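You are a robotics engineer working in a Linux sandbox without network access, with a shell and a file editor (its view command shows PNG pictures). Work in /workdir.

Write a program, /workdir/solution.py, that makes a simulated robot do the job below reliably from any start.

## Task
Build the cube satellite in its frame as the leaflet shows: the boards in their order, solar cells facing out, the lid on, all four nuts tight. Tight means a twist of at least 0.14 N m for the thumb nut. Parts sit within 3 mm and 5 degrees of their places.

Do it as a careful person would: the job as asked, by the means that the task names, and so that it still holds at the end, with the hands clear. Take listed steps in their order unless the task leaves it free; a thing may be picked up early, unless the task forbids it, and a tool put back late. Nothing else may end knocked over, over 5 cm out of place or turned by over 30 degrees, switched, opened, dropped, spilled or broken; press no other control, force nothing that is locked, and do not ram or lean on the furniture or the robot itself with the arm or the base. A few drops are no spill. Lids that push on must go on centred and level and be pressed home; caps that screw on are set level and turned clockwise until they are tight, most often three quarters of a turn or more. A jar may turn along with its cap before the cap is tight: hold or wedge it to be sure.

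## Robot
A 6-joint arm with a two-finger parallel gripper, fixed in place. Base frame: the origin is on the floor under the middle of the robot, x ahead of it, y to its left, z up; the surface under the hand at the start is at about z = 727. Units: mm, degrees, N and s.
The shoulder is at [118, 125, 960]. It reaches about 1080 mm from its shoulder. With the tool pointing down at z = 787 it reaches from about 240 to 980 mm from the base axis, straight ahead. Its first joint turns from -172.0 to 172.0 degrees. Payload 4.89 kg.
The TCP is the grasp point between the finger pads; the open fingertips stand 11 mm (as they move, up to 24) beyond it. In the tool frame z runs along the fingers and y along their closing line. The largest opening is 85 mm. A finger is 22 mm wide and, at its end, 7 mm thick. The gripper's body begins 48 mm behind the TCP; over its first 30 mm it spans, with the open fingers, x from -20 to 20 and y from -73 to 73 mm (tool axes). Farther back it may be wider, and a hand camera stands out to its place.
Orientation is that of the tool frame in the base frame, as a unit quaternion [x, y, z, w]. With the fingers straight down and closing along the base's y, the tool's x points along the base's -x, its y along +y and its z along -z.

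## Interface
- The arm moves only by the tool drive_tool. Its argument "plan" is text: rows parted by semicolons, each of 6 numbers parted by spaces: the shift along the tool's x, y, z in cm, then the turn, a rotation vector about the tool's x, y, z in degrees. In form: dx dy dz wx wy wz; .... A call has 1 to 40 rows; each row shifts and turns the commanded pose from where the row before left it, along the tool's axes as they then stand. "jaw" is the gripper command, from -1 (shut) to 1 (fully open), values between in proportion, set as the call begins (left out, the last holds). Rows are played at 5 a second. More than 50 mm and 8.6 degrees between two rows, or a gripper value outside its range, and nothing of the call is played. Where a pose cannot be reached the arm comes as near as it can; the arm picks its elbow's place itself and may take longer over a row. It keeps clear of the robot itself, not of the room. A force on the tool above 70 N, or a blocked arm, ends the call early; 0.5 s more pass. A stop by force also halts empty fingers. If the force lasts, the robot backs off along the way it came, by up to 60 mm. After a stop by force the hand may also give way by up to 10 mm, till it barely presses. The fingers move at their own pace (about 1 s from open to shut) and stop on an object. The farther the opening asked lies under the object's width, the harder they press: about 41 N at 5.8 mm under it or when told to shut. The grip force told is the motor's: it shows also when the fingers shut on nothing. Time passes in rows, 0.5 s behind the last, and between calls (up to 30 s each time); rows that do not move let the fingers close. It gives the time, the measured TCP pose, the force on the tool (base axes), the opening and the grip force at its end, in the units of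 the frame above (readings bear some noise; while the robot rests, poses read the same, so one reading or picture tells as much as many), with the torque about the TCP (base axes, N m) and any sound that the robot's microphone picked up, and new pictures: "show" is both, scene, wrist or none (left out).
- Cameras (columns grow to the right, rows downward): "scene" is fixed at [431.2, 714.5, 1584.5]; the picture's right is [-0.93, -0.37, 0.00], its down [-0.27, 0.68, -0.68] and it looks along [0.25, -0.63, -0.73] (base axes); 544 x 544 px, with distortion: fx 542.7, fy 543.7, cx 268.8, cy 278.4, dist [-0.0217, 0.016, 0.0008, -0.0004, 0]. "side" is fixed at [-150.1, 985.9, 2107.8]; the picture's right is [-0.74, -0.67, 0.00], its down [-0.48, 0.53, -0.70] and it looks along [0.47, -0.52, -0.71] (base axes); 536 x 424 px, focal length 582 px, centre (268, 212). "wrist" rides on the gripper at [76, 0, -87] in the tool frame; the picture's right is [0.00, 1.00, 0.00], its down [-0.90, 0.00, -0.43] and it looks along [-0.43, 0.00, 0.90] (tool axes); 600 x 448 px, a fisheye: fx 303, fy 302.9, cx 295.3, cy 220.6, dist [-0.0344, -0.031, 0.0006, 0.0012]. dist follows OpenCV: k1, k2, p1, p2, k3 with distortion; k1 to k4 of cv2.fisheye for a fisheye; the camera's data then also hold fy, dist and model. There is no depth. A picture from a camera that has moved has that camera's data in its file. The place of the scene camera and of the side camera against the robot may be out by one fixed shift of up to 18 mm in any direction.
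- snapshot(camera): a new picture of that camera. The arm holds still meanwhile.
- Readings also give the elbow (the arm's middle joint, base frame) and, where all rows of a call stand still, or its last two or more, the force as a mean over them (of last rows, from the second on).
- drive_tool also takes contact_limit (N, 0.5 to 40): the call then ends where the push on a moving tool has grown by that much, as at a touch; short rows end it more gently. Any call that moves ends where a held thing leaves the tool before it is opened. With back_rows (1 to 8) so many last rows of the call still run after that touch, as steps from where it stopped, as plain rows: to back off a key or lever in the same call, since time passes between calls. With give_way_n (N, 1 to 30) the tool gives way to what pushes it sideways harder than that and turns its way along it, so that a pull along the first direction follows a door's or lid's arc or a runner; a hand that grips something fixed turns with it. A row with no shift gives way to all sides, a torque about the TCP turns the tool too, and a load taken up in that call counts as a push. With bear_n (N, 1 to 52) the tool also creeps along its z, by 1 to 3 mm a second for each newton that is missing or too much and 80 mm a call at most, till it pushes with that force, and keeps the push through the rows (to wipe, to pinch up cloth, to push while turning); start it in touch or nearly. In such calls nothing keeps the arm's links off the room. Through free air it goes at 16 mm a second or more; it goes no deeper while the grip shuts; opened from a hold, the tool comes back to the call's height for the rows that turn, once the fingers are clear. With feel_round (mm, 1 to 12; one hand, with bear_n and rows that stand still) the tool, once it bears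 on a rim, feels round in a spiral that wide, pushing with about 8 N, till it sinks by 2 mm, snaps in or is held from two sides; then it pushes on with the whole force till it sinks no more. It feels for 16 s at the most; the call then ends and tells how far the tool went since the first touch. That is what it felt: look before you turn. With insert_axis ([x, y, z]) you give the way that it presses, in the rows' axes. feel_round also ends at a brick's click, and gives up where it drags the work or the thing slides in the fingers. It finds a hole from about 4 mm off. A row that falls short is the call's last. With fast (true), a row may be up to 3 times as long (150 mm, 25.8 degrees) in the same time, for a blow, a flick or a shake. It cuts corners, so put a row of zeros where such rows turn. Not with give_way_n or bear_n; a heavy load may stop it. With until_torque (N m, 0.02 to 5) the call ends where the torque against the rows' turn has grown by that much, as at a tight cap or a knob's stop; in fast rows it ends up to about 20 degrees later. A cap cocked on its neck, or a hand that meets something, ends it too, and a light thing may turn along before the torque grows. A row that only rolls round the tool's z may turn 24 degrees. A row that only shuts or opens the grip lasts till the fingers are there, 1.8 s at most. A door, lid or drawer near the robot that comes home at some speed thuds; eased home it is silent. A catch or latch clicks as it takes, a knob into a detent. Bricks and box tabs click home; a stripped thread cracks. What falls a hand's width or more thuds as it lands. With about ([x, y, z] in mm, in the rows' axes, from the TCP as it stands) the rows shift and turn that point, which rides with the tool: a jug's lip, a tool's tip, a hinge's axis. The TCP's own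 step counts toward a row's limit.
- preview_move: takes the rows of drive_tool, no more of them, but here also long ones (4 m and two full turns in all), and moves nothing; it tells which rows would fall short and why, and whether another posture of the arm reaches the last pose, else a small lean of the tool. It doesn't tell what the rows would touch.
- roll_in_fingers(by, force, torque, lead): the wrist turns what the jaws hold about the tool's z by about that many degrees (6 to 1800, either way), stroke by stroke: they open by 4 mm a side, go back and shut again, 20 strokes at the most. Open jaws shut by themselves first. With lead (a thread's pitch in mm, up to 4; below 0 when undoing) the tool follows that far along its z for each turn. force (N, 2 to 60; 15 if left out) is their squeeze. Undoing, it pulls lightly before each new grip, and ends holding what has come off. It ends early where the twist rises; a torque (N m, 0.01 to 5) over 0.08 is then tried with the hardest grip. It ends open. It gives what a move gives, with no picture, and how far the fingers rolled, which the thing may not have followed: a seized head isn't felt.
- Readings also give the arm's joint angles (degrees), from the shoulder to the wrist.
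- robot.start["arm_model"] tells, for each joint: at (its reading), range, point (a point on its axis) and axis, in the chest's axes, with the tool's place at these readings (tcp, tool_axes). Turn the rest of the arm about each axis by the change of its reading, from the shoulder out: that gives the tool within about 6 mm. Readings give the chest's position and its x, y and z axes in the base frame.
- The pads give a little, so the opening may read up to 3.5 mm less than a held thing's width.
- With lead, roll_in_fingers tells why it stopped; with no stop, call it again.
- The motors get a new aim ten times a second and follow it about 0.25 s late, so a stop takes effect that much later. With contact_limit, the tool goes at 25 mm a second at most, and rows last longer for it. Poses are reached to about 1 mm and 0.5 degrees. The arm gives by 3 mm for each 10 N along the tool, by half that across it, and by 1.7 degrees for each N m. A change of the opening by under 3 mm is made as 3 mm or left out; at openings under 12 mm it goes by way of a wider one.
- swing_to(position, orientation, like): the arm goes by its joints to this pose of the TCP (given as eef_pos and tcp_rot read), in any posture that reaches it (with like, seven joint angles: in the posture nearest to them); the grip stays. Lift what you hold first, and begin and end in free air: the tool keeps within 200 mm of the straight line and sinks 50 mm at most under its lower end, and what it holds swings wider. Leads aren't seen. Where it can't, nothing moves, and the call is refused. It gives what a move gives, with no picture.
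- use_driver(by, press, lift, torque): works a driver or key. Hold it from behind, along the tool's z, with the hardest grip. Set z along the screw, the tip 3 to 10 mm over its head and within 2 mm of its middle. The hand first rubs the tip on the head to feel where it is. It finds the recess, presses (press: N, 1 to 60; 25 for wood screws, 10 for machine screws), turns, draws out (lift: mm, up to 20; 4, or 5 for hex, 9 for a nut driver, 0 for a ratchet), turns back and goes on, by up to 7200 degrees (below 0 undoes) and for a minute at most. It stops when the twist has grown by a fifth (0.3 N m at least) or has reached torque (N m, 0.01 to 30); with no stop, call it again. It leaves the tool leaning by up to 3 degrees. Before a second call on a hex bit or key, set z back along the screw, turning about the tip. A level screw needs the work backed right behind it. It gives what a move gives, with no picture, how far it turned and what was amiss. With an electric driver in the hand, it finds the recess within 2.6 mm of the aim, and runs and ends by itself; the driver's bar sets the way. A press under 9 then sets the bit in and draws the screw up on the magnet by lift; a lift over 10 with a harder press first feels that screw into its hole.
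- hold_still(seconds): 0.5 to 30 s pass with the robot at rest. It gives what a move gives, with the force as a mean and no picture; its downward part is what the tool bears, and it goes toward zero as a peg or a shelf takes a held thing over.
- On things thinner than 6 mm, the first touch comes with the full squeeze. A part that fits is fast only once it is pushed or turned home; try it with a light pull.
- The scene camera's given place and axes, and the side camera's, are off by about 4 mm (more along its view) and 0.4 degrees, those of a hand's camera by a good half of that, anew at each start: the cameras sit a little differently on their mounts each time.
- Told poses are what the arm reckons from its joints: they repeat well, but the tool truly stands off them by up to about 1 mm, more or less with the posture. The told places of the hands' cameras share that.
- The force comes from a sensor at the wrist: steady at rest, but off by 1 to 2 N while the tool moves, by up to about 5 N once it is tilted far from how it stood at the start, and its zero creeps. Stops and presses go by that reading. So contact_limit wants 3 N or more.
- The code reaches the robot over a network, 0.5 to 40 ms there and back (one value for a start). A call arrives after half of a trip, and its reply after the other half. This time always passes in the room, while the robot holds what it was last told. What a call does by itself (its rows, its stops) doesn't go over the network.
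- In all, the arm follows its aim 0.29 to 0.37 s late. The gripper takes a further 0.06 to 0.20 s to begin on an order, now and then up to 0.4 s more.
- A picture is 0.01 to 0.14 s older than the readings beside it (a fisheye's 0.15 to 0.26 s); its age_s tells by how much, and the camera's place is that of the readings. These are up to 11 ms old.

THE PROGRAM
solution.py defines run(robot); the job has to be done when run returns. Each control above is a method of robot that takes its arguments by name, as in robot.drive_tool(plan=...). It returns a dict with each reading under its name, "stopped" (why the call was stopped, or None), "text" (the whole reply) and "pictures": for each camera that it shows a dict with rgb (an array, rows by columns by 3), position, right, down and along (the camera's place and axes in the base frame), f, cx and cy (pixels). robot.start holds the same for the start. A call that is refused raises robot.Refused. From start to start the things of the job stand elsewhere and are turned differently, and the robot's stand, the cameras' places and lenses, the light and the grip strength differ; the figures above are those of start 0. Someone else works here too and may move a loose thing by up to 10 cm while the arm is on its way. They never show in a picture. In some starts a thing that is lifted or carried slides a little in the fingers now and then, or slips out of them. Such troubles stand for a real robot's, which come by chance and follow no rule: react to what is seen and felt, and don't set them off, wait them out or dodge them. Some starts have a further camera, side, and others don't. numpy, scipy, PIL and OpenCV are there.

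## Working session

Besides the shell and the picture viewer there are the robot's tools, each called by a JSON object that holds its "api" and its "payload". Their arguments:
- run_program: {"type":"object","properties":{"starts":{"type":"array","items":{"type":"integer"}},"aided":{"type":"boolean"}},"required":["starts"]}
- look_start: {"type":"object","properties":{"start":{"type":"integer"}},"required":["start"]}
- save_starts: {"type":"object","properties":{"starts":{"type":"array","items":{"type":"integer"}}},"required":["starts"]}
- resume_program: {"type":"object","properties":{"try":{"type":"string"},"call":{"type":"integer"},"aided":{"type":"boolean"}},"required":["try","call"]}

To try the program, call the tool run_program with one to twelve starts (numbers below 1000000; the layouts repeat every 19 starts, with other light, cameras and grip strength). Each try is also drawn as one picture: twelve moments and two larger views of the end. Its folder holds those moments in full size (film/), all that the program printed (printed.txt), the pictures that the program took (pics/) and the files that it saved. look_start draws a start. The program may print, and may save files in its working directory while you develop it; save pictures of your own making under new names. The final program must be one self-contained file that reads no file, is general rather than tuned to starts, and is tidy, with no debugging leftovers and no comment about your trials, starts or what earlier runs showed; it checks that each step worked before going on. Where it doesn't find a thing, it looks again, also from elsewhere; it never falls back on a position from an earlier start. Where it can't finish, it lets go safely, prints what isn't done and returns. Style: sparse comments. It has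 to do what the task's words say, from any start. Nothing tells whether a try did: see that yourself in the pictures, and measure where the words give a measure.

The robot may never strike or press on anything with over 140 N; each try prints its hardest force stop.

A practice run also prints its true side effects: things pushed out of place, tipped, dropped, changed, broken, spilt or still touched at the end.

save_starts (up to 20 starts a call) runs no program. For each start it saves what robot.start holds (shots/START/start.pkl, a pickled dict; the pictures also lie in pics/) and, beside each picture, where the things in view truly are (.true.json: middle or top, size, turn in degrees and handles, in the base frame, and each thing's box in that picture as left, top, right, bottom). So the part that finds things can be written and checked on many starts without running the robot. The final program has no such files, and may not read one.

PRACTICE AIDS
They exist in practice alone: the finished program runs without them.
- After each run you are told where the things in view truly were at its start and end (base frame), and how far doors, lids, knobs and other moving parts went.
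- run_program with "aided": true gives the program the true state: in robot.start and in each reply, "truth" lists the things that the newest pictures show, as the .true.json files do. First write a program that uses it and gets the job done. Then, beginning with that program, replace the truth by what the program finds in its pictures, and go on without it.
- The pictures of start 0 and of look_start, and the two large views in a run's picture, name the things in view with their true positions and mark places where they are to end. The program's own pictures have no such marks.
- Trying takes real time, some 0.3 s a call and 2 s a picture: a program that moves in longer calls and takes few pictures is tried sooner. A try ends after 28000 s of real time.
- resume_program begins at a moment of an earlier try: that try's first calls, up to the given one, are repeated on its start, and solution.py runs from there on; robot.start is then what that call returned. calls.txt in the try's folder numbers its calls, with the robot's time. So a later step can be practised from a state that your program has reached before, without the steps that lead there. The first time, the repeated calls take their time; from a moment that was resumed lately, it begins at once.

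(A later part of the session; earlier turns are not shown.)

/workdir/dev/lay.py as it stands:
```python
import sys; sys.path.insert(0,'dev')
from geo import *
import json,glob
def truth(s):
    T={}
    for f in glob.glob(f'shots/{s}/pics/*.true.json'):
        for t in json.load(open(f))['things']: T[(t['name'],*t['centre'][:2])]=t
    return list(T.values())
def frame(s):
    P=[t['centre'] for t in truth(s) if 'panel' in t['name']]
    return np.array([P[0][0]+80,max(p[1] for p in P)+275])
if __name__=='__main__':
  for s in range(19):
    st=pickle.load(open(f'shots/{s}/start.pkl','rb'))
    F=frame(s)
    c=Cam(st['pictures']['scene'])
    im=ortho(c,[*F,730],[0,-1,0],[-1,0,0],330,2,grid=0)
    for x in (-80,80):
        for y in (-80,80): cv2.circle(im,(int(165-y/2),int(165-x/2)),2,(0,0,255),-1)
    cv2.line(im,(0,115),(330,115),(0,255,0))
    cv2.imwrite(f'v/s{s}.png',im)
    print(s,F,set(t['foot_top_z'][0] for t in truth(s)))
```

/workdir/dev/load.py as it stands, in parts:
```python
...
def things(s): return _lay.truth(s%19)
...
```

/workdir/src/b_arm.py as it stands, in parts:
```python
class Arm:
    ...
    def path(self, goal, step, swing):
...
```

```bash
cd /workdir && ls && wc -l src/*.py && cat src/a_head.py src/b_arm.py
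```

```text
dev
ds
pics
runs
shots
solution.py
src
start0
v
   99 src/a_head.py
  118 src/b_arm.py
   84 src/c_view.py
  100 src/d_fit.py
   56 src/e_frame.py
  171 src/f_parts.py
  628 total
"""Builds the cube satellite: three boards, four solar panels, the lid and four thumb nuts."""
import itertools

import cv2
import numpy as np
from scipy import ndimage
from scipy.optimize import least_squares
from scipy.spatial.transform import Rotation

DOWN = np.diag([-1.0, 1.0, -1.0])
UP = np.array([0.0, 0.0, 1.0])
STILL = np.zeros(6)


class Trouble(Exception):
    """A step that didn't work."""


def norm(v):
    return np.linalg.norm(v, axis=-1)


def wrap(angle):
    return (angle + 180) % 360 - 180


def turn(vector):
    return Rotation.from_rotvec(vector, degrees=True).as_matrix()


def vector_of(R):
    return Rotation.from_matrix(R).as_rotvec(degrees=True)


def heading(v):
    return np.degrees(np.arctan2(v[1], v[0]))


class Pose:
    def __init__(self, p=(0, 0, 0), R=np.eye(3)):
        self.p, self.R = np.array(p, float), R

    def __matmul__(self, other):
        return Pose(self(other.p), self.R @ other.R)

    def __call__(self, points):
        return np.asarray(points, float) @ self.R.T + self.p

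    def inverse(self):
        return Pose(-self.R.T @ self.p, self.R.T)

    def shifted(self, v):
        return Pose(self.p + v, self.R)

    def raised(self, height):
        return self.shifted(UP * height)

    def at_height(self, z):
        return self.raised(z - self.p[2])

    def nudged(self, d):
        """Shifted by d[:3] and turned by d[3:], in its own axes."""
        return self @ Pose(d[:3], turn(d[3:]))

    def tipped(self, vector):
        return Pose(self.p, turn(vector) @ self.R)

    @property
    def yaw(self):
        return heading(self.R[:, 0])


def level(p, yaw=0.0):
    return Pose(p, turn(UP * yaw))


def hand_at(p, yaw=0.0):
    """Fingers down; the camera is on the side opposite to the heading yaw."""
    return Pose(p, turn(UP * yaw) @ DOWN)


def lean_of(up):
    """The level rotation vector that takes the vertical to this direction."""
    axis = np.cross(UP, up)
    return axis / (norm(axis) + 1e-12) * np.degrees(np.arctan2(norm(axis), up[2]))


class Box:
    """A solid that stands on a pose."""

    def __init__(self, pose, half_x, half_y, height):
        self.pose, self.half = pose @ Pose(UP * height / 2), np.array([half_x, half_y, height / 2])

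    def points(self):
        return self.pose(np.array(list(itertools.product(np.linspace(-1, 1, 5), repeat=3))) * self.half)

    def distance(self, points):
        beyond = np.abs(self.pose.inverse()(points)) - self.half
        return (norm(np.maximum(beyond, 0)) + np.minimum(beyond.max(-1), 0)).min()


class Arm:
    """Moves the tool to poses in the base frame and keeps the latest readings."""

    def __init__(self, robot):
        self.robot = robot
        model = robot.start['arm_model']
        point = np.array(model['point']) + robot.start['chest position']
        tcp = np.array(model['tcp']) + robot.start['chest position']
        side, wrist = np.array(model['axis'][1]), np.array(model['axis'][5])
        self.base = point[0]
        self.offset = (point[5] - point[0]) @ side
        self.links = sum(norm(np.cross(point[b] - point[a], side)) for a, b in ((1, 3), (3, 4)))
        self.knuckle = abs((point[6] - point[5]) @ wrist)
        self.length = norm(np.cross(tcp - point[5], wrist))
        self.roll_limit = model['range'][6][1] - 4
        self.read(robot.start)
        self.resync()
        picture = robot.start['pictures']['wrist']
        self.seat = self.told_seat = self.pose.inverse() @ Pose(picture['position'], axes_of(picture))

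    def read(self, reply):
        self.reply = reply
        self.pose = Pose(reply['eef_pos'], Rotation.from_quat(reply['tcp_rot']).as_matrix())
        self.force = np.array(reply.get('mean force', reply['wrist_force']), float)
        self.width = reply['grip_width']
        self.stopped = reply['stopped']

    def resync(self):
        self.aim = self.pose.shifted(-self.force * [0.15, 0.15, 0.3])
        self.samples = 0

    def posture(self, pose):
        """First joint, last joint and the spare length of the arm at a pose."""
        wrist = pose.p - self.length * pose.R[:, 2] - self.base
        first = heading(wrist) - np.degrees(np.arcsin(min(1, self.offset / norm(wrist[:2]))))
        side = turn(UP * first)[:, 1]
        out = np.cross(pose.R[:, 2], side)
        out /= norm(out)
        spare = self.links - norm(wrist - self.offset * side - self.knuckle * out)
        return first, np.degrees(np.arctan2(side @ pose.R[:, 0], side @ pose.R[:, 1])), spare

    def reaches(self, pose, spare=8.0):
        _, roll, left = self.posture(pose)
        return left >= spare and abs(roll) <= self.roll_limit

    def within_reach(self, pose, spare=8.0):
        """The pose, leant outward as far as the arm's length requires."""
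        for _ in range(12):
            first, _, left = self.posture(pose)
            if left > spare - 0.1:
                break
            pose = pose.tipped(turn(UP * first)[:, 1] * (left - spare) / 4.2)
        return pose

    def angles(self, pose):
        lean = lean_of(-pose.R[:, 2])
        first, roll, _ = self.posture(pose)
        yaw = heading((turn(-lean) @ pose.R @ DOWN)[:, 0])
        return np.r_[lean[:2], first - roll + wrap(yaw - first + roll)]

    def path(self, goal, step, swing):
        start, a, b = self.aim, self.angles(self.aim), self.angles(goal)
        n = int(np.ceil(max(0.5, norm(goal.p - start.p) / step, norm(b - a) / swing)))
        spare = min(8.0, self.posture(start)[2], self.posture(goal)[2])
        poses = [start]
        for t in np.arange(1, n) / n:
            c = a + t * (b - a)
            pose = hand_at(start.p + t * (goal.p - start.p), c[2]).tipped([c[0], c[1], 0])
            poses.append(self.within_reach(pose, spare))
        steps = [p.inverse() @ q for p, q in zip(poses, poses[1:] + [goal])]
        return [np.r_[s.p, vector_of(s.R)] for s in steps]

    def drive(self, rows, width=None, **options):
        if width is not None:
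            options['jaw'] = float(np.clip(width / 42.5 - 1, -1, 1))
        plan = '; '.join(' '.join(f'{v:.4f}' for v in row / [10, 10, 10, 1, 1, 1]) for row in rows)
        self.read(self.robot.drive_tool(plan=plan, **options))
        for row in rows:
            self.aim = self.aim.nudged(row)
        error = self.aim.inverse() @ self.pose
        loaded = norm(self.force) > 3.5
        if self.stopped or 'bear_n' in options or (norm(error.p) > 3 and not loaded):
            self.resync()
        elif not loaded:
            # The aim can't be read back, so it is averaged from the readings.
            self.samples += 1
            self.aim = self.aim.nudged(np.r_[error.p, vector_of(error.R)] * max(1 / self.samples, 0.25))
        return not self.stopped

    def go(self, goal, step=40.0, swing=7.0, rest=0, **options):
        rows = self.path(goal, step, swing) + [STILL] * rest
        while len(rows) > 40:
            early = {k: v for k, v in options.items() if k != 'show'}
            if not self.drive(rows[:36], **early):
                return False
            rows = rows[36:]
        return self.drive(rows, **options)

    def settle(self, goal, tolerance=0.3):
        """Goes to a pose and corrects the sideways error that is left."""
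        self.go(goal, step=20, rest=1)
        for _ in range(4):
            error = (goal.p - self.pose.p) * [1, 1, 0]
            if norm(error) < tolerance:
                break
            self.go(Pose(self.aim.p + 0.8 * error, goal.R))

    def grip(self, width):
        self.drive([STILL], width=width)
        return self.width

    def look(self):
        self.drive([STILL] * 2, show='wrist')
        picture = self.reply['pictures']['wrist']
        # The camera's axes are told more finely than the tool's.
        return View(picture, Pose(self.pose.p, axes_of(picture) @ self.told_seat.R.T), self.seat, self.width)
```

```bash
cd /workdir && cat src/c_view.py src/d_fit.py src/e_frame.py
```

```text
def tip_length(width):
    """How far the fingertips stand beyond the TCP at an opening."""
    return np.sqrt(57.5 ** 2 - (width / 2 - 5.5) ** 2) - 33


def hand_pieces(width):
    """The hand as convex pieces in the tool frame, each filled with points."""
    h, t = width / 2, tip_length(width)
    finger = [((-11, 11, h, h + 7, t), (-11, 11, h, h + 7, t - 8)),
              ((-11, 11, h, h + 13, t - 8), (-11, 11, h, h + 13, t - 38)),
              ((-14, 14, h, h + 31, t - 40), (-8, 8, 40, 70, -68 - 0.3 * width)),
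              ((-20, 20, h, h + 15, t - 38), (-20, 20, 5, 25, -78))]
    mirrored = [[(x0, x1, -y1, -y0, z) for x0, x1, y0, y1, z in piece] for piece in finger]
    body = [((-20, 20, -25, 25, -48), (-20, 20, -42, 42, -103)),
            ((-38, 38, -38, 38, -103), (-40, 40, -40, 40, -200)),
            ((-54, -34, -18, 18, -81), (-54, -34, -18, 18, -120)),
            ((62, 88, -14, 14, -85), (38, 100, -14, 14, -120))]
    return [np.array([(x, y, z) for x0, x1, y0, y1, z in np.linspace(*piece, 7)
                      for x in np.linspace(x0, x1, 4) for y in np.linspace(y0, y1, 4)])
            for piece in finger + mirrored + body]


def lookup(image, uv):
    flat = uv.reshape(-1, 2).astype(np.float32)
    padded = np.pad(flat, ((0, -len(flat) % 1024), (0, 0))).reshape(-1, 1024, 2)
    values = cv2.remap(image, padded, None, cv2.INTER_LINEAR)
    return values.reshape(-1, *image.shape[2:])[:len(flat)].reshape(uv.shape[:-1] + image.shape[2:])


def grid(half, step):
    t = np.arange(-round(half / step), round(half / step) + 1) * step
    return np.stack(np.meshgrid(t, t, [0.0], indexing='ij'), -1)[:, :, 0]


def axes_of(picture):
    return np.array([picture[k] for k in ('right', 'down', 'along')], float).T


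class View:
    """A picture of the hand camera, with the pose of the tool that took it."""

    def __init__(self, picture, tool, seat, width):
        self.picture, self.tool, self.width = picture, tool, width
        self.camera = tool @ seat
        self.rgb = picture['rgb'].astype(np.float32)
        self.focal = np.array([picture['f'], picture.get('fy', picture['f'])])
        self.centre = np.array([picture['cx'], picture['cy']])
        self.dist = np.array(picture['dist'], float)
        self.clear = self.unhidden()

    def unhidden(self):
        """1 where a pixel shows the room, 0 on the hand and outside the lens."""
        mask = np.zeros(self.rgb.shape[:2], np.uint8)
        cv2.circle(mask, tuple(self.centre.astype(int)), int(0.97 * self.focal[0]), 1, -1)
        for piece in hand_pieces(self.width)[:9]:
            cv2.fillConvexPoly(mask, cv2.convexHull(self.project(self.tool(piece)).astype(np.int32)), 0)
        return cv2.erode(mask, np.ones((7, 7)), borderValue=0).astype(np.float32)

    def project(self, points, camera=None):
        camera = camera or self.camera
        q = (np.asarray(points, float) - camera.p) @ camera.R
        r = norm(q[..., :2]) + 1e-9
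        t = np.minimum(np.arctan2(r, q[..., 2]), 1.4)
        bent = t * np.polyval(np.r_[self.dist[::-1], 1], t * t)
        return q[..., :2] * (bent / r)[..., None] * self.focal + self.centre

    def sample(self, points):
        return lookup(self.rgb, self.project(points))

    def sees(self, points):
        return lookup(self.clear, self.project(points)) > 0.5

    def plan(self, pose, half, step):
        """The square round a pose, seen along its z; rows go along its x."""
        return self.sample(pose(grid(half, step)))

    def hide(self, boxes):
        """Leaves out of all searches what these boxes cover."""
        for box in boxes:
            pixels = self.project(box.points())
            cv2.fillConvexPoly(self.clear, cv2.convexHull(pixels.astype(np.int32)), 0)
        return self


def rectangle(half_x, half_y, z=0.0, count=9):
    """Points of an outline and their outward normals."""
    t = np.linspace(-0.88, 0.88, count)[:, None]
    normals = np.repeat([[1.0, 0, 0], [-1, 0, 0], [0, 1, 0], [0, -1, 0]], count, axis=0)
    points = (normals + np.tile(t, (4, 1)) * np.cross(UP, normals)) * [half_x, half_y, 0] + UP * z
    return points, normals


def joined(*outlines):
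    return tuple(np.concatenate(part) for part in zip(*outlines))


def spread(pose, reach, step, yaws=(0,)):
    """Positions and rotations round a pose."""
    places = pose(grid(reach, step).reshape(-1, 3))
    turns = np.array([pose.R @ turn(UP * yaw) for yaw in yaws])
    return np.repeat(places, len(turns), axis=0), np.tile(turns, (len(places), 1, 1))


def best_outline(view, image, outline, poses, gaps, contrast):
    """The pose at which the image is most clearly higher inside the outline than outside."""
    points, normals = outline
    sides = np.concatenate([points + side * gap * normals for side in (-1, 1) for gap in gaps])
    pixels = view.project(np.einsum('nij,kj->nki', poses[1], sides) + poses[0][:, None])
    inner, outer = np.split(lookup(image, pixels), 2, axis=1)
    seen = np.minimum(*np.split(lookup(view.clear, pixels), 2, axis=1))
    scores = (np.tanh((inner - outer) / contrast) * seen).sum(1) / np.maximum(seen.sum(1), 0.7 * seen.shape[1])
    i = scores.argmax()
    return scores[i], Pose(poses[0][i], poses[1][i])


def summits(values, size, count):
    """Cells of the highest local maxima of a map."""
    cells = np.argwhere((values == ndimage.maximum_filter(values, size)) & (values > 0))
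    return [tuple(c) for c in sorted(cells, key=lambda c: -values[tuple(c)])[:count]]


def ring_mean(image, inner, outer, step):
    radius = norm(grid(outer, step))
    zone = ((radius >= inner) & (radius <= outer)).astype(np.float32)
    return cv2.filter2D(image.astype(np.float32), -1, zone / zone.sum())


def find_spot(view, pose, reach, radius, rim, dark=True):
    """The pixel of a round spot near a pose: a dark one, or any that differs from its surround."""
    step = 0.25
    if not view.sees(pose.p):
        return None
    picture = view.plan(pose, reach + rim, step)
    picture = -picture.mean(-1) if dark else norm(picture - np.median(picture, axis=(0, 1)))
    distance = norm(grid(rim, step))
    pattern = cv2.GaussianBlur((distance < radius).astype(np.float32), (0, 0), 0.7 / step)
    scores = cv2.matchTemplate(picture, pattern, cv2.TM_CCOEFF_NORMED, mask=(distance < rim).astype(np.float32))
    scores = np.nan_to_num(scores, posinf=0, neginf=0)
    i, j = np.unravel_index(scores.argmax(), scores.shape)
    if scores[i, j] < 0.75 or not (0 < i < len(scores) - 1 and 0 < j < len(scores) - 1):
        return None
    fine = [0.5 * (a - c) / (a - 2 * b + c - 1e-9) for a, b, c in (scores[i - 1:i + 2, j], scores[i, j - 1:j + 2])]
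    return view.project(pose(np.r_[(np.add([i, j], fine) - len(scores) // 2) * step, 0]))


def find_edges(view, pose, outline, reach):
    """Outline points with the pixel and the direction of the sharpest change across each."""
    points, normals = outline
    t = np.linspace(-reach - 1, reach + 1, 41)
    across = points[:, None] + t[:, None] * normals[:, None]
    along = np.cross(UP, normals)[:, None]
    colours = sum(view.sample(pose(across + a * along)) for a in (-1.5, -0.75, 0, 0.75, 1.5)) / 5
    change = norm(ndimage.gaussian_filter1d(colours, 0.5 / (t[1] - t[0]), axis=1, order=1)) / (t[1] - t[0])
    k = np.clip((change * (1 - 0.3 * np.abs(t / reach))).argmax(1), 1, len(t) - 2)
    a, b, c = (change[np.arange(len(k)), k + d] for d in (-1, 0, 1))
    shift = t[k] + (t[1] - t[0]) * np.clip(0.5 * (a - c) / (a - 2 * b + c - 1e-9), -1, 1)
    found = points + shift[:, None] * normals
    pixels = view.project(pose(found))
    direction = view.project(pose(found + along[:, 0])) - pixels
    direction = direction[:, ::-1] * [1, -1] / norm(direction)[:, None]
    good = (b > 4) & (np.abs(shift) < reach) & view.sees(pose(points))
    return points[good], pixels[good], direction[good]


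def refine(view, pose, outline, holes, freedom, reaches, dark=True):
    """Fits a pose to edges and holes. Gives it with the share of edges and the number of holes that agree."""
    def errors(x):
        moved = pose.nudged(x * freedom)
        misses = view.project(moved(spots)) - centres
        return np.r_[((view.project(moved(points)) - pixels) * direction).sum(1) / 0.6, misses.ravel() / 0.25, x]

    x = np.zeros(6)
    for reach in reaches:
        moved = pose.nudged(x * freedom)
        points, pixels, direction = find_edges(view, moved, outline, reach)
        found = [find_spot(view, moved @ Pose(hole), reach, 3.0, 4.8, dark) for hole in holes]
        spots = np.reshape([h for h, f in zip(holes, found) if f is not None], (-1, 3))
        centres = np.reshape([f for f in found if f is not None], (-1, 2))
        x = least_squares(errors, x, loss='soft_l1' if reach > 2 else 'cauchy', f_scale=1.5).x
    left = errors(x)
    share = (np.abs(left[:len(points)]) < 2).sum() / max(1, view.sees(moved(outline[0])).sum())
    return pose.nudged(x * freedom), share, (norm(left[len(points):-6].reshape(-1, 2)) < 5).sum()


# Frame axes: x from the FRONT side to the connector, z up from the table.
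SCREWS = np.array([[x, y, 15.0] for x in (-71, 71) for y in (-71, 71)])
RODS = np.array([[30.0, 30, 0], [-30, -24, 0], [30, -30, 0], [-30, 24, 0]])


def table_below(view, z, step):
    return level(view.camera.p * [1, 1, 0] + UP * z)(grid(1.2 * (view.camera.p[2] - z), step))


def find_frame(view, table):
    """Rough pose of the frame: a pale floor on a dark plate that has writing on one side."""
    pale = np.log(view.rgb.min(-1) + 8)
    places = table_below(view, table + 12, 4)
    below = lookup(pale, view.project(places))
    floor, plate, mat = (ring_mean(below, a, b, 4) for a, b in ((0, 45), (62, 80), (110, 125)))
    likeness = np.minimum(floor - plate, 2 * (mat - plate)) * (ring_mean(view.sees(places), 0, 80, 4) > 0.9)
    points, normals = rectangle(80, 80, 8, 6)
    outline = joined(rectangle(50.5, 50.5, 16, 12), (points, -normals))
    tries = [best_outline(view, pale, outline, spread(level([*places[cell][:2], table]), 30, 5, range(-45, 45, 5)), (3, 7), 0.15)
             for cell in summits(likeness, 15, 5)]
    score, pose = max(tries, key=lambda t: t[0], default=(0, None))
    find_frame.score = score, sorted(t[0] for t in tries)[-2]
    if score < 0.45:
        return None
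    pose = best_outline(view, pale, outline, spread(pose, 7, 1, range(-6, 7)), (1.5, 4), 0.3)[1]
    label = np.array([[x, y, 8.0] for x in range(-72, -58) for y in range(-22, 23)])
    sides = [pose.nudged([0, 0, 0, 0, 0, a]) for a in (0, 90, 180, 270)]
    return max(sides, key=lambda side: np.percentile(view.sample(side(label))[:, 0], 85))


def calibrate(views, frame, seat):
    """Fits the frame's pose and the camera's seat on the hand to the screws seen in all views."""
    def unpack(x):
        return frame.nudged([x[0], x[1], x[2], 0, 0, x[3]]), seat.nudged(x[4:])

    def errors(x):
        pose, mount = unpack(x)
        misses = [view.project(pose(screw), view.tool @ mount) - pixel for view, screw, pixel in seen]
        return np.r_[np.ravel(misses), x[4:] / [12, 12, 12, 1, 1, 1]]

    x = np.zeros(10)
    for reach, scale in ((9, 2.0), (3, 0.5), (1.5, 0.4)):
        pose, mount = unpack(x)
        seen = []
        for view in views:
            view.camera = view.tool @ mount
            pixels = [find_spot(view, pose @ Pose(screw), reach, 1.8, 3.2) for screw in SCREWS]
            seen += [(view, screw, pixel) for screw, pixel in zip(SCREWS, pixels) if pixel is not None]
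        if len(seen) < 12:
            return None
        x = least_squares(errors, x, loss='cauchy', f_scale=scale).x
    misses = norm(errors(x)[:-6].reshape(-1, 2))
    calibrate.info = len(seen), np.median(misses), (misses < 0.6).sum()
    return unpack(x) if (misses < 0.8).sum() >= 14 else None
```

```bash
cd /workdir && cat src/f_parts.py; cat dev/load.py dev/dbg.py dev/e9.py
```

```text
class Kind:
    """A flat square part with the four keyed holes and a block on top to take it by."""

    def __init__(self, name, tint, half, top, height, block, opening, grip, seat):
        self.name, self.tint, self.half, self.top, self.height = name, tint, half, top, height
        self.block, self.opening, self.grip, self.seat = block, opening, grip, seat
        self.holes = RODS + UP * top
        self.square = rectangle(half, half, top, 8)
        points, normals = rectangle(half, half, top, 14)
        along = np.abs(np.cross(points, normals)[:, 2])
        hidden = (normals[:, 0] > 0) | (normals[:, 0] == 0) & (block > 60)
        keep = ~(hidden & (along < 24) & (half < 45))
        self.edges = points[keep], normals[keep]


BATTERY = Kind('battery board', lambda r, g, b: b - g, 39, 24, 44, 65, 82, 47, 16)
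COMPUTER = Kind('computer board', lambda r, g, b: g - np.maximum(r, b), 39, 24, 40, 38, 55, 49, 40)
RADIO = Kind('radio board', lambda r, g, b: r - np.maximum(g, b) - np.abs(g - b), 39, 24, 39, 40, 58, 49, 64)
LID = Kind('lid', lambda r, g, b: np.minimum(r, g) - b, 51, 4, 17, 25, 45, 28, 106)
KINDS = BATTERY, COMPUTER, RADIO, LID
ON_TABLE = np.array([20, 20, 0.01, 0.01, 0.01, 20])


def mat_colour(view, frame):
    points = np.concatenate([rectangle(half, half, 0, 30)[0][30:] for half in (100, 120, 140)])
    return np.median(view.sample(frame(points))[view.sees(frame(points))], axis=0)


def tinted(view, mat, tint):
    """How much of a colour each pixel has, set against the mat."""
    levels = np.log((cv2.GaussianBlur(view.rgb, (0, 0), 0.7) + 6) / (mat + 6)).astype(np.float32)
    return tint(*np.moveaxis(levels, -1, 0))


def locate(view, mat, kind, near, reach):
    """The pose of a part that lies near a place, or None."""
    image = tinted(view, mat, kind.tint)
    score, pose = best_outline(view, image, kind.square, spread(near, reach, 3, range(0, 90, 5)), (3, 6), 0.15)
    locate.info = [score]
    if score < 0.4:
        return None
    pose = best_outline(view, image, kind.square, spread(pose, 3, 1, range(-4, 5)), (1.5,), 0.3)[1]
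    pose = refine(view, pose, kind.square, [], ON_TABLE, (2.5,))[0]
    sides = [pose.nudged([0, 0, 0, 0, 0, a]) for a in (0, 90, 180, 270)]
    counts = [sum(find_spot(view, side @ Pose(hole), 2, 3.0, 4.8) is not None for hole in kind.holes) for side in sides]
    locate.info.append(counts)
    if max(counts) < 3 or counts.count(max(counts)) > 1:
        return None
    pose, share, holes = refine(view, sides[np.argmax(counts)], kind.edges, kind.holes, ON_TABLE, (2, 1.5))
    locate.info += [round(share, 2), holes]
    return pose if holes >= 3 and share > 0.4 else None


def sightings(view, mat, kind, table):
    """Rough places of what has a part's colour and shape, with a score."""
    image = tinted(view, mat, kind.tint)
    places = table_below(view, table + kind.top, 4)
    amount = np.clip(lookup(image * view.clear, view.project(places)), 0, 0.5)
    likeness = ring_mean(amount, 22, kind.half, 4) - ring_mean(amount, 1.45 * kind.half, 1.9 * kind.half, 4)
    found = []
    for cell in summits(likeness - 0.04, 15, 3):
        poses = spread(level([*places[cell][:2], table]), 16, 4, range(0, 90, 6))
        found.append(best_outline(view, image, kind.square, poses, (3, 6), 0.15))
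    return [(score, pose) for score, pose in found if score > 0.4]


def darkness(view):
    return -np.log(cv2.GaussianBlur(view.rgb.mean(-1), (0, 0), 0.7) + 6)


def circle(radius, z):
    normals = np.array([turn(UP * a)[:, 0] for a in range(0, 360, 20)])
    return radius * normals + UP * z, normals


def nut_sightings(view, table):
    image = darkness(view)
    places = table_below(view, table + 15, 2.5)
    below = lookup(image, view.project(places))
    steep = norm(places - view.camera.p) < 1.3 * (view.camera.p[2] - table)
    likeness = (ring_mean(below, 0, 7, 2.5) - ring_mean(below, 16, 22, 2.5)) * view.sees(places) * steep
    found = []
    for cell in summits(likeness - 0.2, 9, 12):
        poses = spread(level([*places[cell][:2], table]), 4, 1)
        score, pose = best_outline(view, image, circle(11, 15), poses, (5, 8), 0.3)
        around = lookup(image, view.project(pose(circle(21, 15)[0])))
        if score > 0.6 and np.subtract(*np.percentile(around, [70, 20])) < 0.25:
            found.append((score, pose))
    return found


def locate_nut(view, near, reach):
    """The place of an upright nut: a black hole in a dark disc."""
    image = darkness(view)
    score, pose = best_outline(view, image, circle(9.5, 22), spread(near, reach, 1.5), (3.5,), 0.2)
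    pixel = find_spot(view, pose.raised(22), 6, 3.2, 6.5)
    locate_nut.info = [score, pixel is None]
    if pixel is None:
        return None
    shift = least_squares(lambda x: view.project(pose([*x, 22])) - pixel, [0, 0]).x
    pose = level(pose([*shift, 0]))
    points, normals = circle(9.5, 22)
    far = normals @ (pose.p - view.camera.p) > 0
    score = best_outline(view, image, (points[far], normals[far]), spread(pose, 0, 1), (2,), 0.15)[0]
    locate_nut.info.append(score)
    return pose if score > 0.6 else None


# Panel axes: x along its width, y out of the cells, z up from its foot.
FACE = Pose([0, 1.5, 44.5], turn([-90, 0, 0]))
RACK_PITCH = 46.7


def cell_outline(depth):
    """The edges of a panel's cells, down to a depth under their top, in the axes of its face."""
    sides = [([side * 37.5, y - 37, 0], [side, 0, 0]) for side in (-1, 1) for y in np.arange(9, depth, 4)]
    top = [([x, -37, 0], [0, -1, 0]) for x in range(-24, 25, 8)]
    return tuple(np.array(part, float) for part in zip(*sides, *top))


def standing(outline, pose):
    return pose(outline[0]), outline[1] @ pose.R.T


def blue(r, g, b):
    return b - r


def find_rack(view, mat, table):
    """A score and the middle of the row of four panels."""
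    image = tinted(view, mat, blue)
    places = table_below(view, table + 70, 5)
    likeness = ring_mean(np.clip(lookup(image * view.clear, view.project(places)) - 0.5, 0, 0.5), 0, 80, 5)
    row = joined(*(standing(cell_outline(22), FACE.shifted([0, k * RACK_PITCH, 0])) for k in (-1.5, -0.5, 0.5, 1.5)))
    best = 0, None
    for cell in summits(likeness - 0.03, 25, 2):
        near = level([*places[cell][:2], table + 5])
        facing = heading(view.camera.p - near.p) - 90
        pose = best_outline(view, image, row, spread(near, 48, 4, facing + np.arange(-72, 73, 6)), (4,), 0.5)[1]
        found = best_outline(view, image, row, spread(pose, 4, 1, range(-4, 5)), (2, 4), 0.5)
        best = max(best, found, key=lambda t: t[0])
    return best


def locate_panel(view, mat, near):
    """The pose of a panel that stands near a place with its cells toward the camera, or None."""
    image = tinted(view, mat, blue)
    outline = cell_outline(55)
    score, pose = best_outline(view, image, standing(outline, FACE), spread(near, 20, 1.5, (-3, 0, 3)), (1.5, 3), 0.5)
    locate_panel.info = [score]
    if score < 0.6:
        return None
    face, share, _ = refine(view, pose @ FACE, outline, [], np.array([10, 0.3, 10, 1, 2, 0.5]), (2, 1.5))
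    locate_panel.info.append(share)
    return face @ FACE.inverse() if share > 0.7 else None


LEAFLET_LEAN = turn([0, 37, 0])


def find_leaflet(view, mat, frame):
    """The middle of the lower edge of the leaflet that leans behind the frame."""
    image = tinted(view, mat, lambda r, g, b: r - b)
    foot = [([0, y, 0], [0, 0, -1]) for y in range(-190, 191, 20)]
    ends = [([0, 200 * side, z], [0, side, 0]) for side in (-1, 1) for z in range(10, 80, 15)]
    outline = standing([np.array(part, float) for part in zip(*foot, *ends)], Pose(R=LEAFLET_LEAN))
    poses = spread(frame.nudged([120, 0, 0, 0, 0, 0]), 150, 6, range(-18, 19, 3))
    behind = np.abs(frame.inverse()(poses[0])[:, 0] - 120) < 80
    return best_outline(view, image, outline, (poses[0][behind], poses[1][behind]), (4, 8), 0.12)
import sys,pickle,os,glob
_src=''.join(open(f).read() for f in sorted(glob.glob('/workdir/src/*.py')))
exec(compile(_src,'SRC','exec'))
np.set_printoptions(suppress=True, precision=2, linewidth=200)
NOM=Pose([76,0,-87],Rotation.from_matrix([[0,-0.9027,-0.4303],[1,0,0],[0,-0.4303,0.9027]]).as_matrix())
def ld(f,seat=None):
    d=pickle.load(open(f if f.endswith('.pkl') else f+'.pkl','rb'))
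    if 'o' in d: d.update(p=d['o']['eef_pos'],width=d['o']['grip_width'])
    if 'seat' in d: v=View(d['pic'],Pose(d['p'],d['R']),seat or Pose(*d['seat']),d['width'])
    else: v=View(d['pic'],Pose(d['p'],axes_of(d['pic'])@NOM.R.T),seat or NOM,d['width'])
    v.truth=d.get('truth'); v.name=f.split('/')[-1].replace('.pkl',''); v.d=d
    return v
def bgr(im): return np.clip(im,0,255).astype(np.uint8)[:,:,::-1].copy() if im.ndim==3 else cv2.cvtColor(np.clip(im,0,255).astype(np.uint8),cv2.COLOR_GRAY2BGR)
def sheet(ims,cols,out='/workdir/v/a.png',names=None,scale=1):
    ims=[cv2.resize(i,None,fx=scale,fy=scale,interpolation=cv2.INTER_AREA if scale<1 else cv2.INTER_CUBIC) if scale!=1 else i.copy() for i in ims]
    for i,n in zip(ims,names or []): cv2.putText(i,str(n),(3,12),0,0.42,(0,0,255),1)
    h=max(i.shape[0] for i in ims); w=max(i.shape[1] for i in ims)
    ims=[cv2.copyMakeBorder(i,0,h-i.shape[0]+2,0,w-i.shape[1]+2,0) for i in ims]
    while len(ims)%cols: ims.append(np.zeros_like(ims[0]))
    cv2.imwrite(out,np.vstack([np.hstack(ims[i:i+cols]) for i in range(0,len(ims),cols)]))
import lay as _lay
def frame_of(s): return _lay.frame(s%19)
def things(s): return _lay.truth(s%19)
CAL=pickle.load(open('/workdir/dev/cal.pkl','rb'))
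def ldc(s,n): return ld(f'/workdir/ds/{s}/{n}',Pose(*CAL[s][2]))
def fpose(s): return level(CAL[s][0],CAL[s][1])
def gridded(v,pose,half,step,g=10):
    im=bgr(v.plan(pose,half,step)); ov=im.copy(); n=round(half/step)
    for t in range(-int(half//g)*g,int(half)+1,g):
        k=round(t/step)+n; c=(0,0,255) if t==0 else (0,200,0)
        cv2.line(ov,(k,0),(k,2*n),c); cv2.line(ov,(0,k),(2*n,k),c)
    return cv2.addWeighted(im,.7,ov,.3,0)

import pickle
np.set_printoptions(suppress=True, precision=2, linewidth=200)
def save(name, v, arm):
    pickle.dump(dict(pic=v.picture, p=v.tool.p, R=v.tool.R, width=v.width, truth=arm.reply.get('truth'), mount=arm.mount, j=arm.reply['joint angles']), open(name + '.pkl', 'wb'))

def run(robot):
    a = Arm(robot)
    T = robot.start['truth']
    P = [t['centre'] for t in T if 'panel' in t['name']]
    rx, y0 = P[0][0], max(p[1] for p in P)
    F = np.array([rx + 80, y0 + 275.])
    def shot(name, pose, **k):
        pose = a.within_reach(pose)
        a.go(pose, **k); v = a.look(); save(name, v, a)
        po = a.posture(a.pose); j = a.reply['joint angles']
        if norm(a.pose.p - pose.p) > 1.5 or abs(po[0] - j[0]) > .3 or abs(po[1] - j[6]) > .3 or a.stopped: print(name, a.pose.p - pose.p, np.array(po), j, a.stopped)
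    def aim(target, yaw, z, back=0., lean=(0, 0, 0)):
        h = hand_at([*target[:2], z], yaw).tipped(lean)
        return h.shifted(-back * turn(UP * yaw)[:, 0])
    pts = [(600, -300), (800, -300), (800, 30), (780, 360), (580, 360), (600, 30)]
    for i, p in enumerate(pts):
        shot(f'sv{i}', hand_at([*p, 1030], 0))
    for i, (yaw, z, back) in enumerate(((0, 880, 20), (-90, 880, 0), (-160, 880, 0), (90, 880, 0), (150, 880, 0), (0, 980, -40))):
        shot(f'fr{i}', aim(F, yaw, z, back))
    for i, lean in enumerate(((25, 0, 0), (-25, 0, 0), (0, -22, 0))):
        R = turn(lean)
        shot(f'ft{i}', Pose(np.r_[F, 740] + R @ [0, 0, 175], R @ DOWN))
    a.go(hand_at([*F, 900], 0))
    seen = set()
    for t in sorted(T, key=lambda t: -t['centre'][1]):
        n = t['name'].split()[0]
        if n not in ('battery', 'computer', 'radio', 'antenna', 'thumb'): continue
        c = t['centre']; k = sum(s[0] == n for s in seen); seen.add((n, k))
        j1 = a.posture(hand_at(c))[0]
        yaw = j1 + np.clip(wrap(t['yaw'] + 90 - j1), -160, 160) if n != 'thumb' else j1
        shot(f'{n}{k}_a', aim(c, j1, 885, 0))
        if n != 'thumb': shot(f'{n}{k}_b', aim(c, yaw, 875, 0))
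        elif np.abs(c[:2] - F).max() > 150 and c[0] < F[0] - 40 and c[1] > y0 + 120 and a.reaches(hand_at([*c[:2], 880], j1)):
            shot(f'{n}{k}_b', aim(c, j1, 800, 0)); a.go(hand_at([*c[:2], 885], j1))
    shot('rk0', hand_at([rx, y0 - 70, 900], 0))
    shot('rk1', hand_at([rx, y0, 860], 0))
    shot('rk2', hand_at([rx, y0 + 20, 860], -90))
    shot('rk3', hand_at([rx, y0 - 25, 870], -90))
    if abs(robot.start['eef_pos'][0] - 602.8) < .2:
        a.go(hand_at([500, 0, 1100], 0))
        pic = robot.start['pictures']['scene']
        c = np.array(pic['position']) + np.array(pic['along']) * 520 + np.array(pic['down']) * 110
        def scene(name):
            o = robot.snapshot(camera='scene'); pickle.dump(dict(pic=o['pictures']['scene'], p=a.pose.p, R=a.pose.R, width=a.width), open(name + '.pkl', 'wb'))
        z = np.array(pic['down']); y = -np.array(pic['along']); R = Rotation.from_matrix(np.array([np.cross(y, z), y, z]).T).as_matrix()
        for i, (r, w) in enumerate(((0, 85), (90, 85), (90, 55), (90, 20), (-90, 85))):
            g = Pose(c, R @ turn([0, 0, r])); print(a.posture(g))
            a.go(g, rest=3, width=w); scene(f'g{i}'); print(a.pose.p - c, a.reply['joint angles'])
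```

```bash
cd /workdir && cat dev/t3.py dev/t4.py dev/lay.py; python3 -c "
import sys; sys.path.insert(0,'dev')
from load import *
for t in things(0): print(t)
"
```

```text
import sys; sys.path.insert(0,'/workdir/dev')
from load import *
import time
A={}
for s in range(19):
    F=fpose(s); mat=mat_colour(ldc(s,'fr5'),F); off=F.p[:2]-frame_of(s)
    SV=[ldc(s,f'sv{i}') for i in range(6)]
    for k,K in zip(('battery','computer','radio','antenna'),KINDS):
        t=[t for t in things(s) if t['name'].startswith(k)][0]; c=np.array(t['centre'][:2])
        S=[x for v in SV for x in sightings(v,mat,K,F.p[2])]
        good=[sc for sc,p in S if norm(p.p[:2]-c)<10]; bad=[sc for sc,p in S if norm(p.p[:2]-c)>=10]
        if max(good,default=0)<max(bad,default=0)+.15: print(s,k,np.array(good),np.array(bad))
        P=[]
        for n in 'ab':
            v=ldc(s,f'{k}0_{n}'); p=locate(v,mat,K,level([*c+5,F.p[2]]),12)
            if p is None or abs(wrap(p.yaw-t['yaw']-90))>1.5 or locate.info[0]<.6 or locate.info[2]<.7: print(s,k,n,locate.info,p and p.yaw)
            if p is not None:
                P.append(p); q=refine(v,p,K.edges,K.holes,np.array([20,20,20,.01,.01,20]),(1.5,))[0]
                A.setdefault(k+'z',[]).append([q.p[2]-p.p[2],*(p.p[:2]-c)])
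        if len(P)==2: A.setdefault(k,[]).append([*(P[0].p-P[1].p)[:2],P[0].yaw-P[1].yaw])
for k in A: print(k,np.mean(A[k],0),np.std(A[k],0),np.abs(A[k]).max(0))
import sys; sys.path.insert(0,'/workdir/dev')
from load import *
import time
A={}
for s in range(19):
    F=fpose(s); mat=mat_colour(ldc(s,'fr5'),F); z=F.p[2]; Ft=frame_of(s)
    SV=[ldc(s,f'sv{i}') for i in range(6)]
    t=time.time(); sc,L=find_leaflet(ldc(s,'fr5'),mat,F); t1=time.time()-t
    R=[find_rack(ldc(s,n),mat,z) for n in ('fr5','sv0','sv1','sv2','sv5')]; t2=time.time()-t
    rc=Ft+[-80,-345]
    print(s,'leaf',round(sc,2),np.r_[L.p[:2]-Ft,L.yaw].round(),'rack',*[np.r_[r[0]*100,r[1].p[:2]-rc,r[1].yaw].round() if r[1] else '-' for r in R],round(t1,1),round(t2,1),end=' ')
    for n in ('rk2','rk3'):
        p=locate_panel(ldc(s,n),mat,level([rc[0]+3,rc[1]+73,z+5])); 
        if p is None: print(locate_panel.info)
        else: A.setdefault(n,[]).append([*(p([0,0,78])-[rc[0],rc[1]+70,810]),*vector_of(p.R),*locate_panel.info])
    print()
for k in A: print(k,np.mean(A[k],0),np.std(A[k],0),np.abs(A[k]).max(0))
print(np.std(np.array(A['rk2'])-A['rk3'],0))
import sys; sys.path.insert(0,'dev')
from geo import *
import json,glob
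def truth(s):
    T={}
    for f in glob.glob(f'shots/{s}/pics/*.true.json'):
        for t in json.load(open(f))['things']: T[(t['name'],*t['centre'][:2])]=t
    return list(T.values())
def frame(s):
    P=[t['centre'] for t in truth(s) if 'panel' in t['name']]
    return np.array([P[0][0]+80,max(p[1] for p in P)+275])
if __name__=='__main__':
  for s in range(19):
    st=pickle.load(open(f'shots/{s}/start.pkl','rb'))
    F=frame(s)
    c=Cam(st['pictures']['scene'])
    im=ortho(c,[*F,730],[0,-1,0],[-1,0,0],330,2,grid=0)
    for x in (-80,80):
        for y in (-80,80): cv2.circle(im,(int(165-y/2),int(165-x/2)),2,(0,0,255),-1)
    cv2.line(im,(0,115),(330,115),(0,255,0))
    cv2.imwrite(f'v/s{s}.png',im)
    print(s,F,set(t['foot_top_z'][0] for t in truth(s)))
{'name': 'battery board', 'centre': [793.0, 205.0, 749.0], 'size': [78.0, 78.0, 44.0], 'yaw': 92.0, 'tilt': 0, 'foot_top_z': [727.0, 770.0], 'box': [161, 330, 215, 377]}
{'name': 'computer board', 'centre': [755.0, 470.0, 747.0], 'size': [78.0, 78.0, 40.0], 'yaw': -34.0, 'tilt': 0, 'foot_top_z': [727.0, 767.0], 'box': [98, 453, 165, 522]}
{'name': 'radio board', 'centre': [597.0, 307.0, 746.0], 'size': [78.0, 78.0, 39.0], 'yaw': -148.0, 'tilt': 0, 'foot_top_z': [727.0, 766.0], 'box': [237, 408, 291, 460]}
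{'name': 'solar panel', 'centre': [735.0, -205.0, 776.0], 'size': [86.0, 3.0, 89.0], 'yaw': -180.0, 'tilt': 1, 'foot_top_z': [732.0, 821.0], 'box': [275, 197, 311, 235]}
{'name': 'solar panel', 'centre': [735.0, -251.0, 776.0], 'size': [86.0, 3.0, 89.0], 'yaw': -180.0, 'tilt': 1, 'foot_top_z': [732.0, 821.0], 'box': [282, 187, 317, 223]}
{'name': 'solar panel', 'centre': [735.0, -299.0, 776.0], 'size': [86.0, 3.0, 89.0], 'yaw': 180.0, 'tilt': 1, 'foot_top_z': [732.0, 821.0], 'box': [289, 174, 324, 212]}
{'name': 'solar panel', 'centre': [735.0, -345.0, 776.0], 'size': [86.0, 3.0, 89.0], 'yaw': -180.0, 'tilt': 1, 'foot_top_z': [732.0, 821.0], 'box': [296, 164, 330, 201]}
{'name': 'antenna lid', 'centre': [610.0, -39.0, 735.0], 'size': [102.0, 102.0, 17.0], 'yaw': -123.0, 'tilt': 0, 'foot_top_z': [727.0, 744.0], 'box': [286, 271, 354, 322]}
{'name': 'thumb nut', 'centre': [739.0, 305.0, 738.0], 'size': [19.0, 19.0, 22.0], 'yaw': 60.0, 'tilt': 0, 'foot_top_z': [727.0, 749.0], 'box': [184, 399, 195, 413]}
{'name': 'thumb nut', 'centre': [630.0, 96.0, 738.0], 'size': [19.0, 19.0, 22.0], 'yaw': 106.0, 'tilt': 0, 'foot_top_z': [727.0, 749.0], 'box': [284, 331, 294, 344]}
{'name': 'thumb nut', 'centre': [636.0, 210.0, 738.0], 'size': [19.0, 19.0, 22.0], 'yaw': -179.0, 'tilt': 0, 'foot_top_z': [727.0, 749.0], 'box': [259, 375, 270, 389]}
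{'name': 'thumb nut', 'centre': [784.0, -90.0, 738.0], 'size': [19.0, 19.0, 22.0], 'yaw': -90.0, 'tilt': 0, 'foot_top_z': [727.0, 749.0], 'box': [249, 249, 258, 261]}
```

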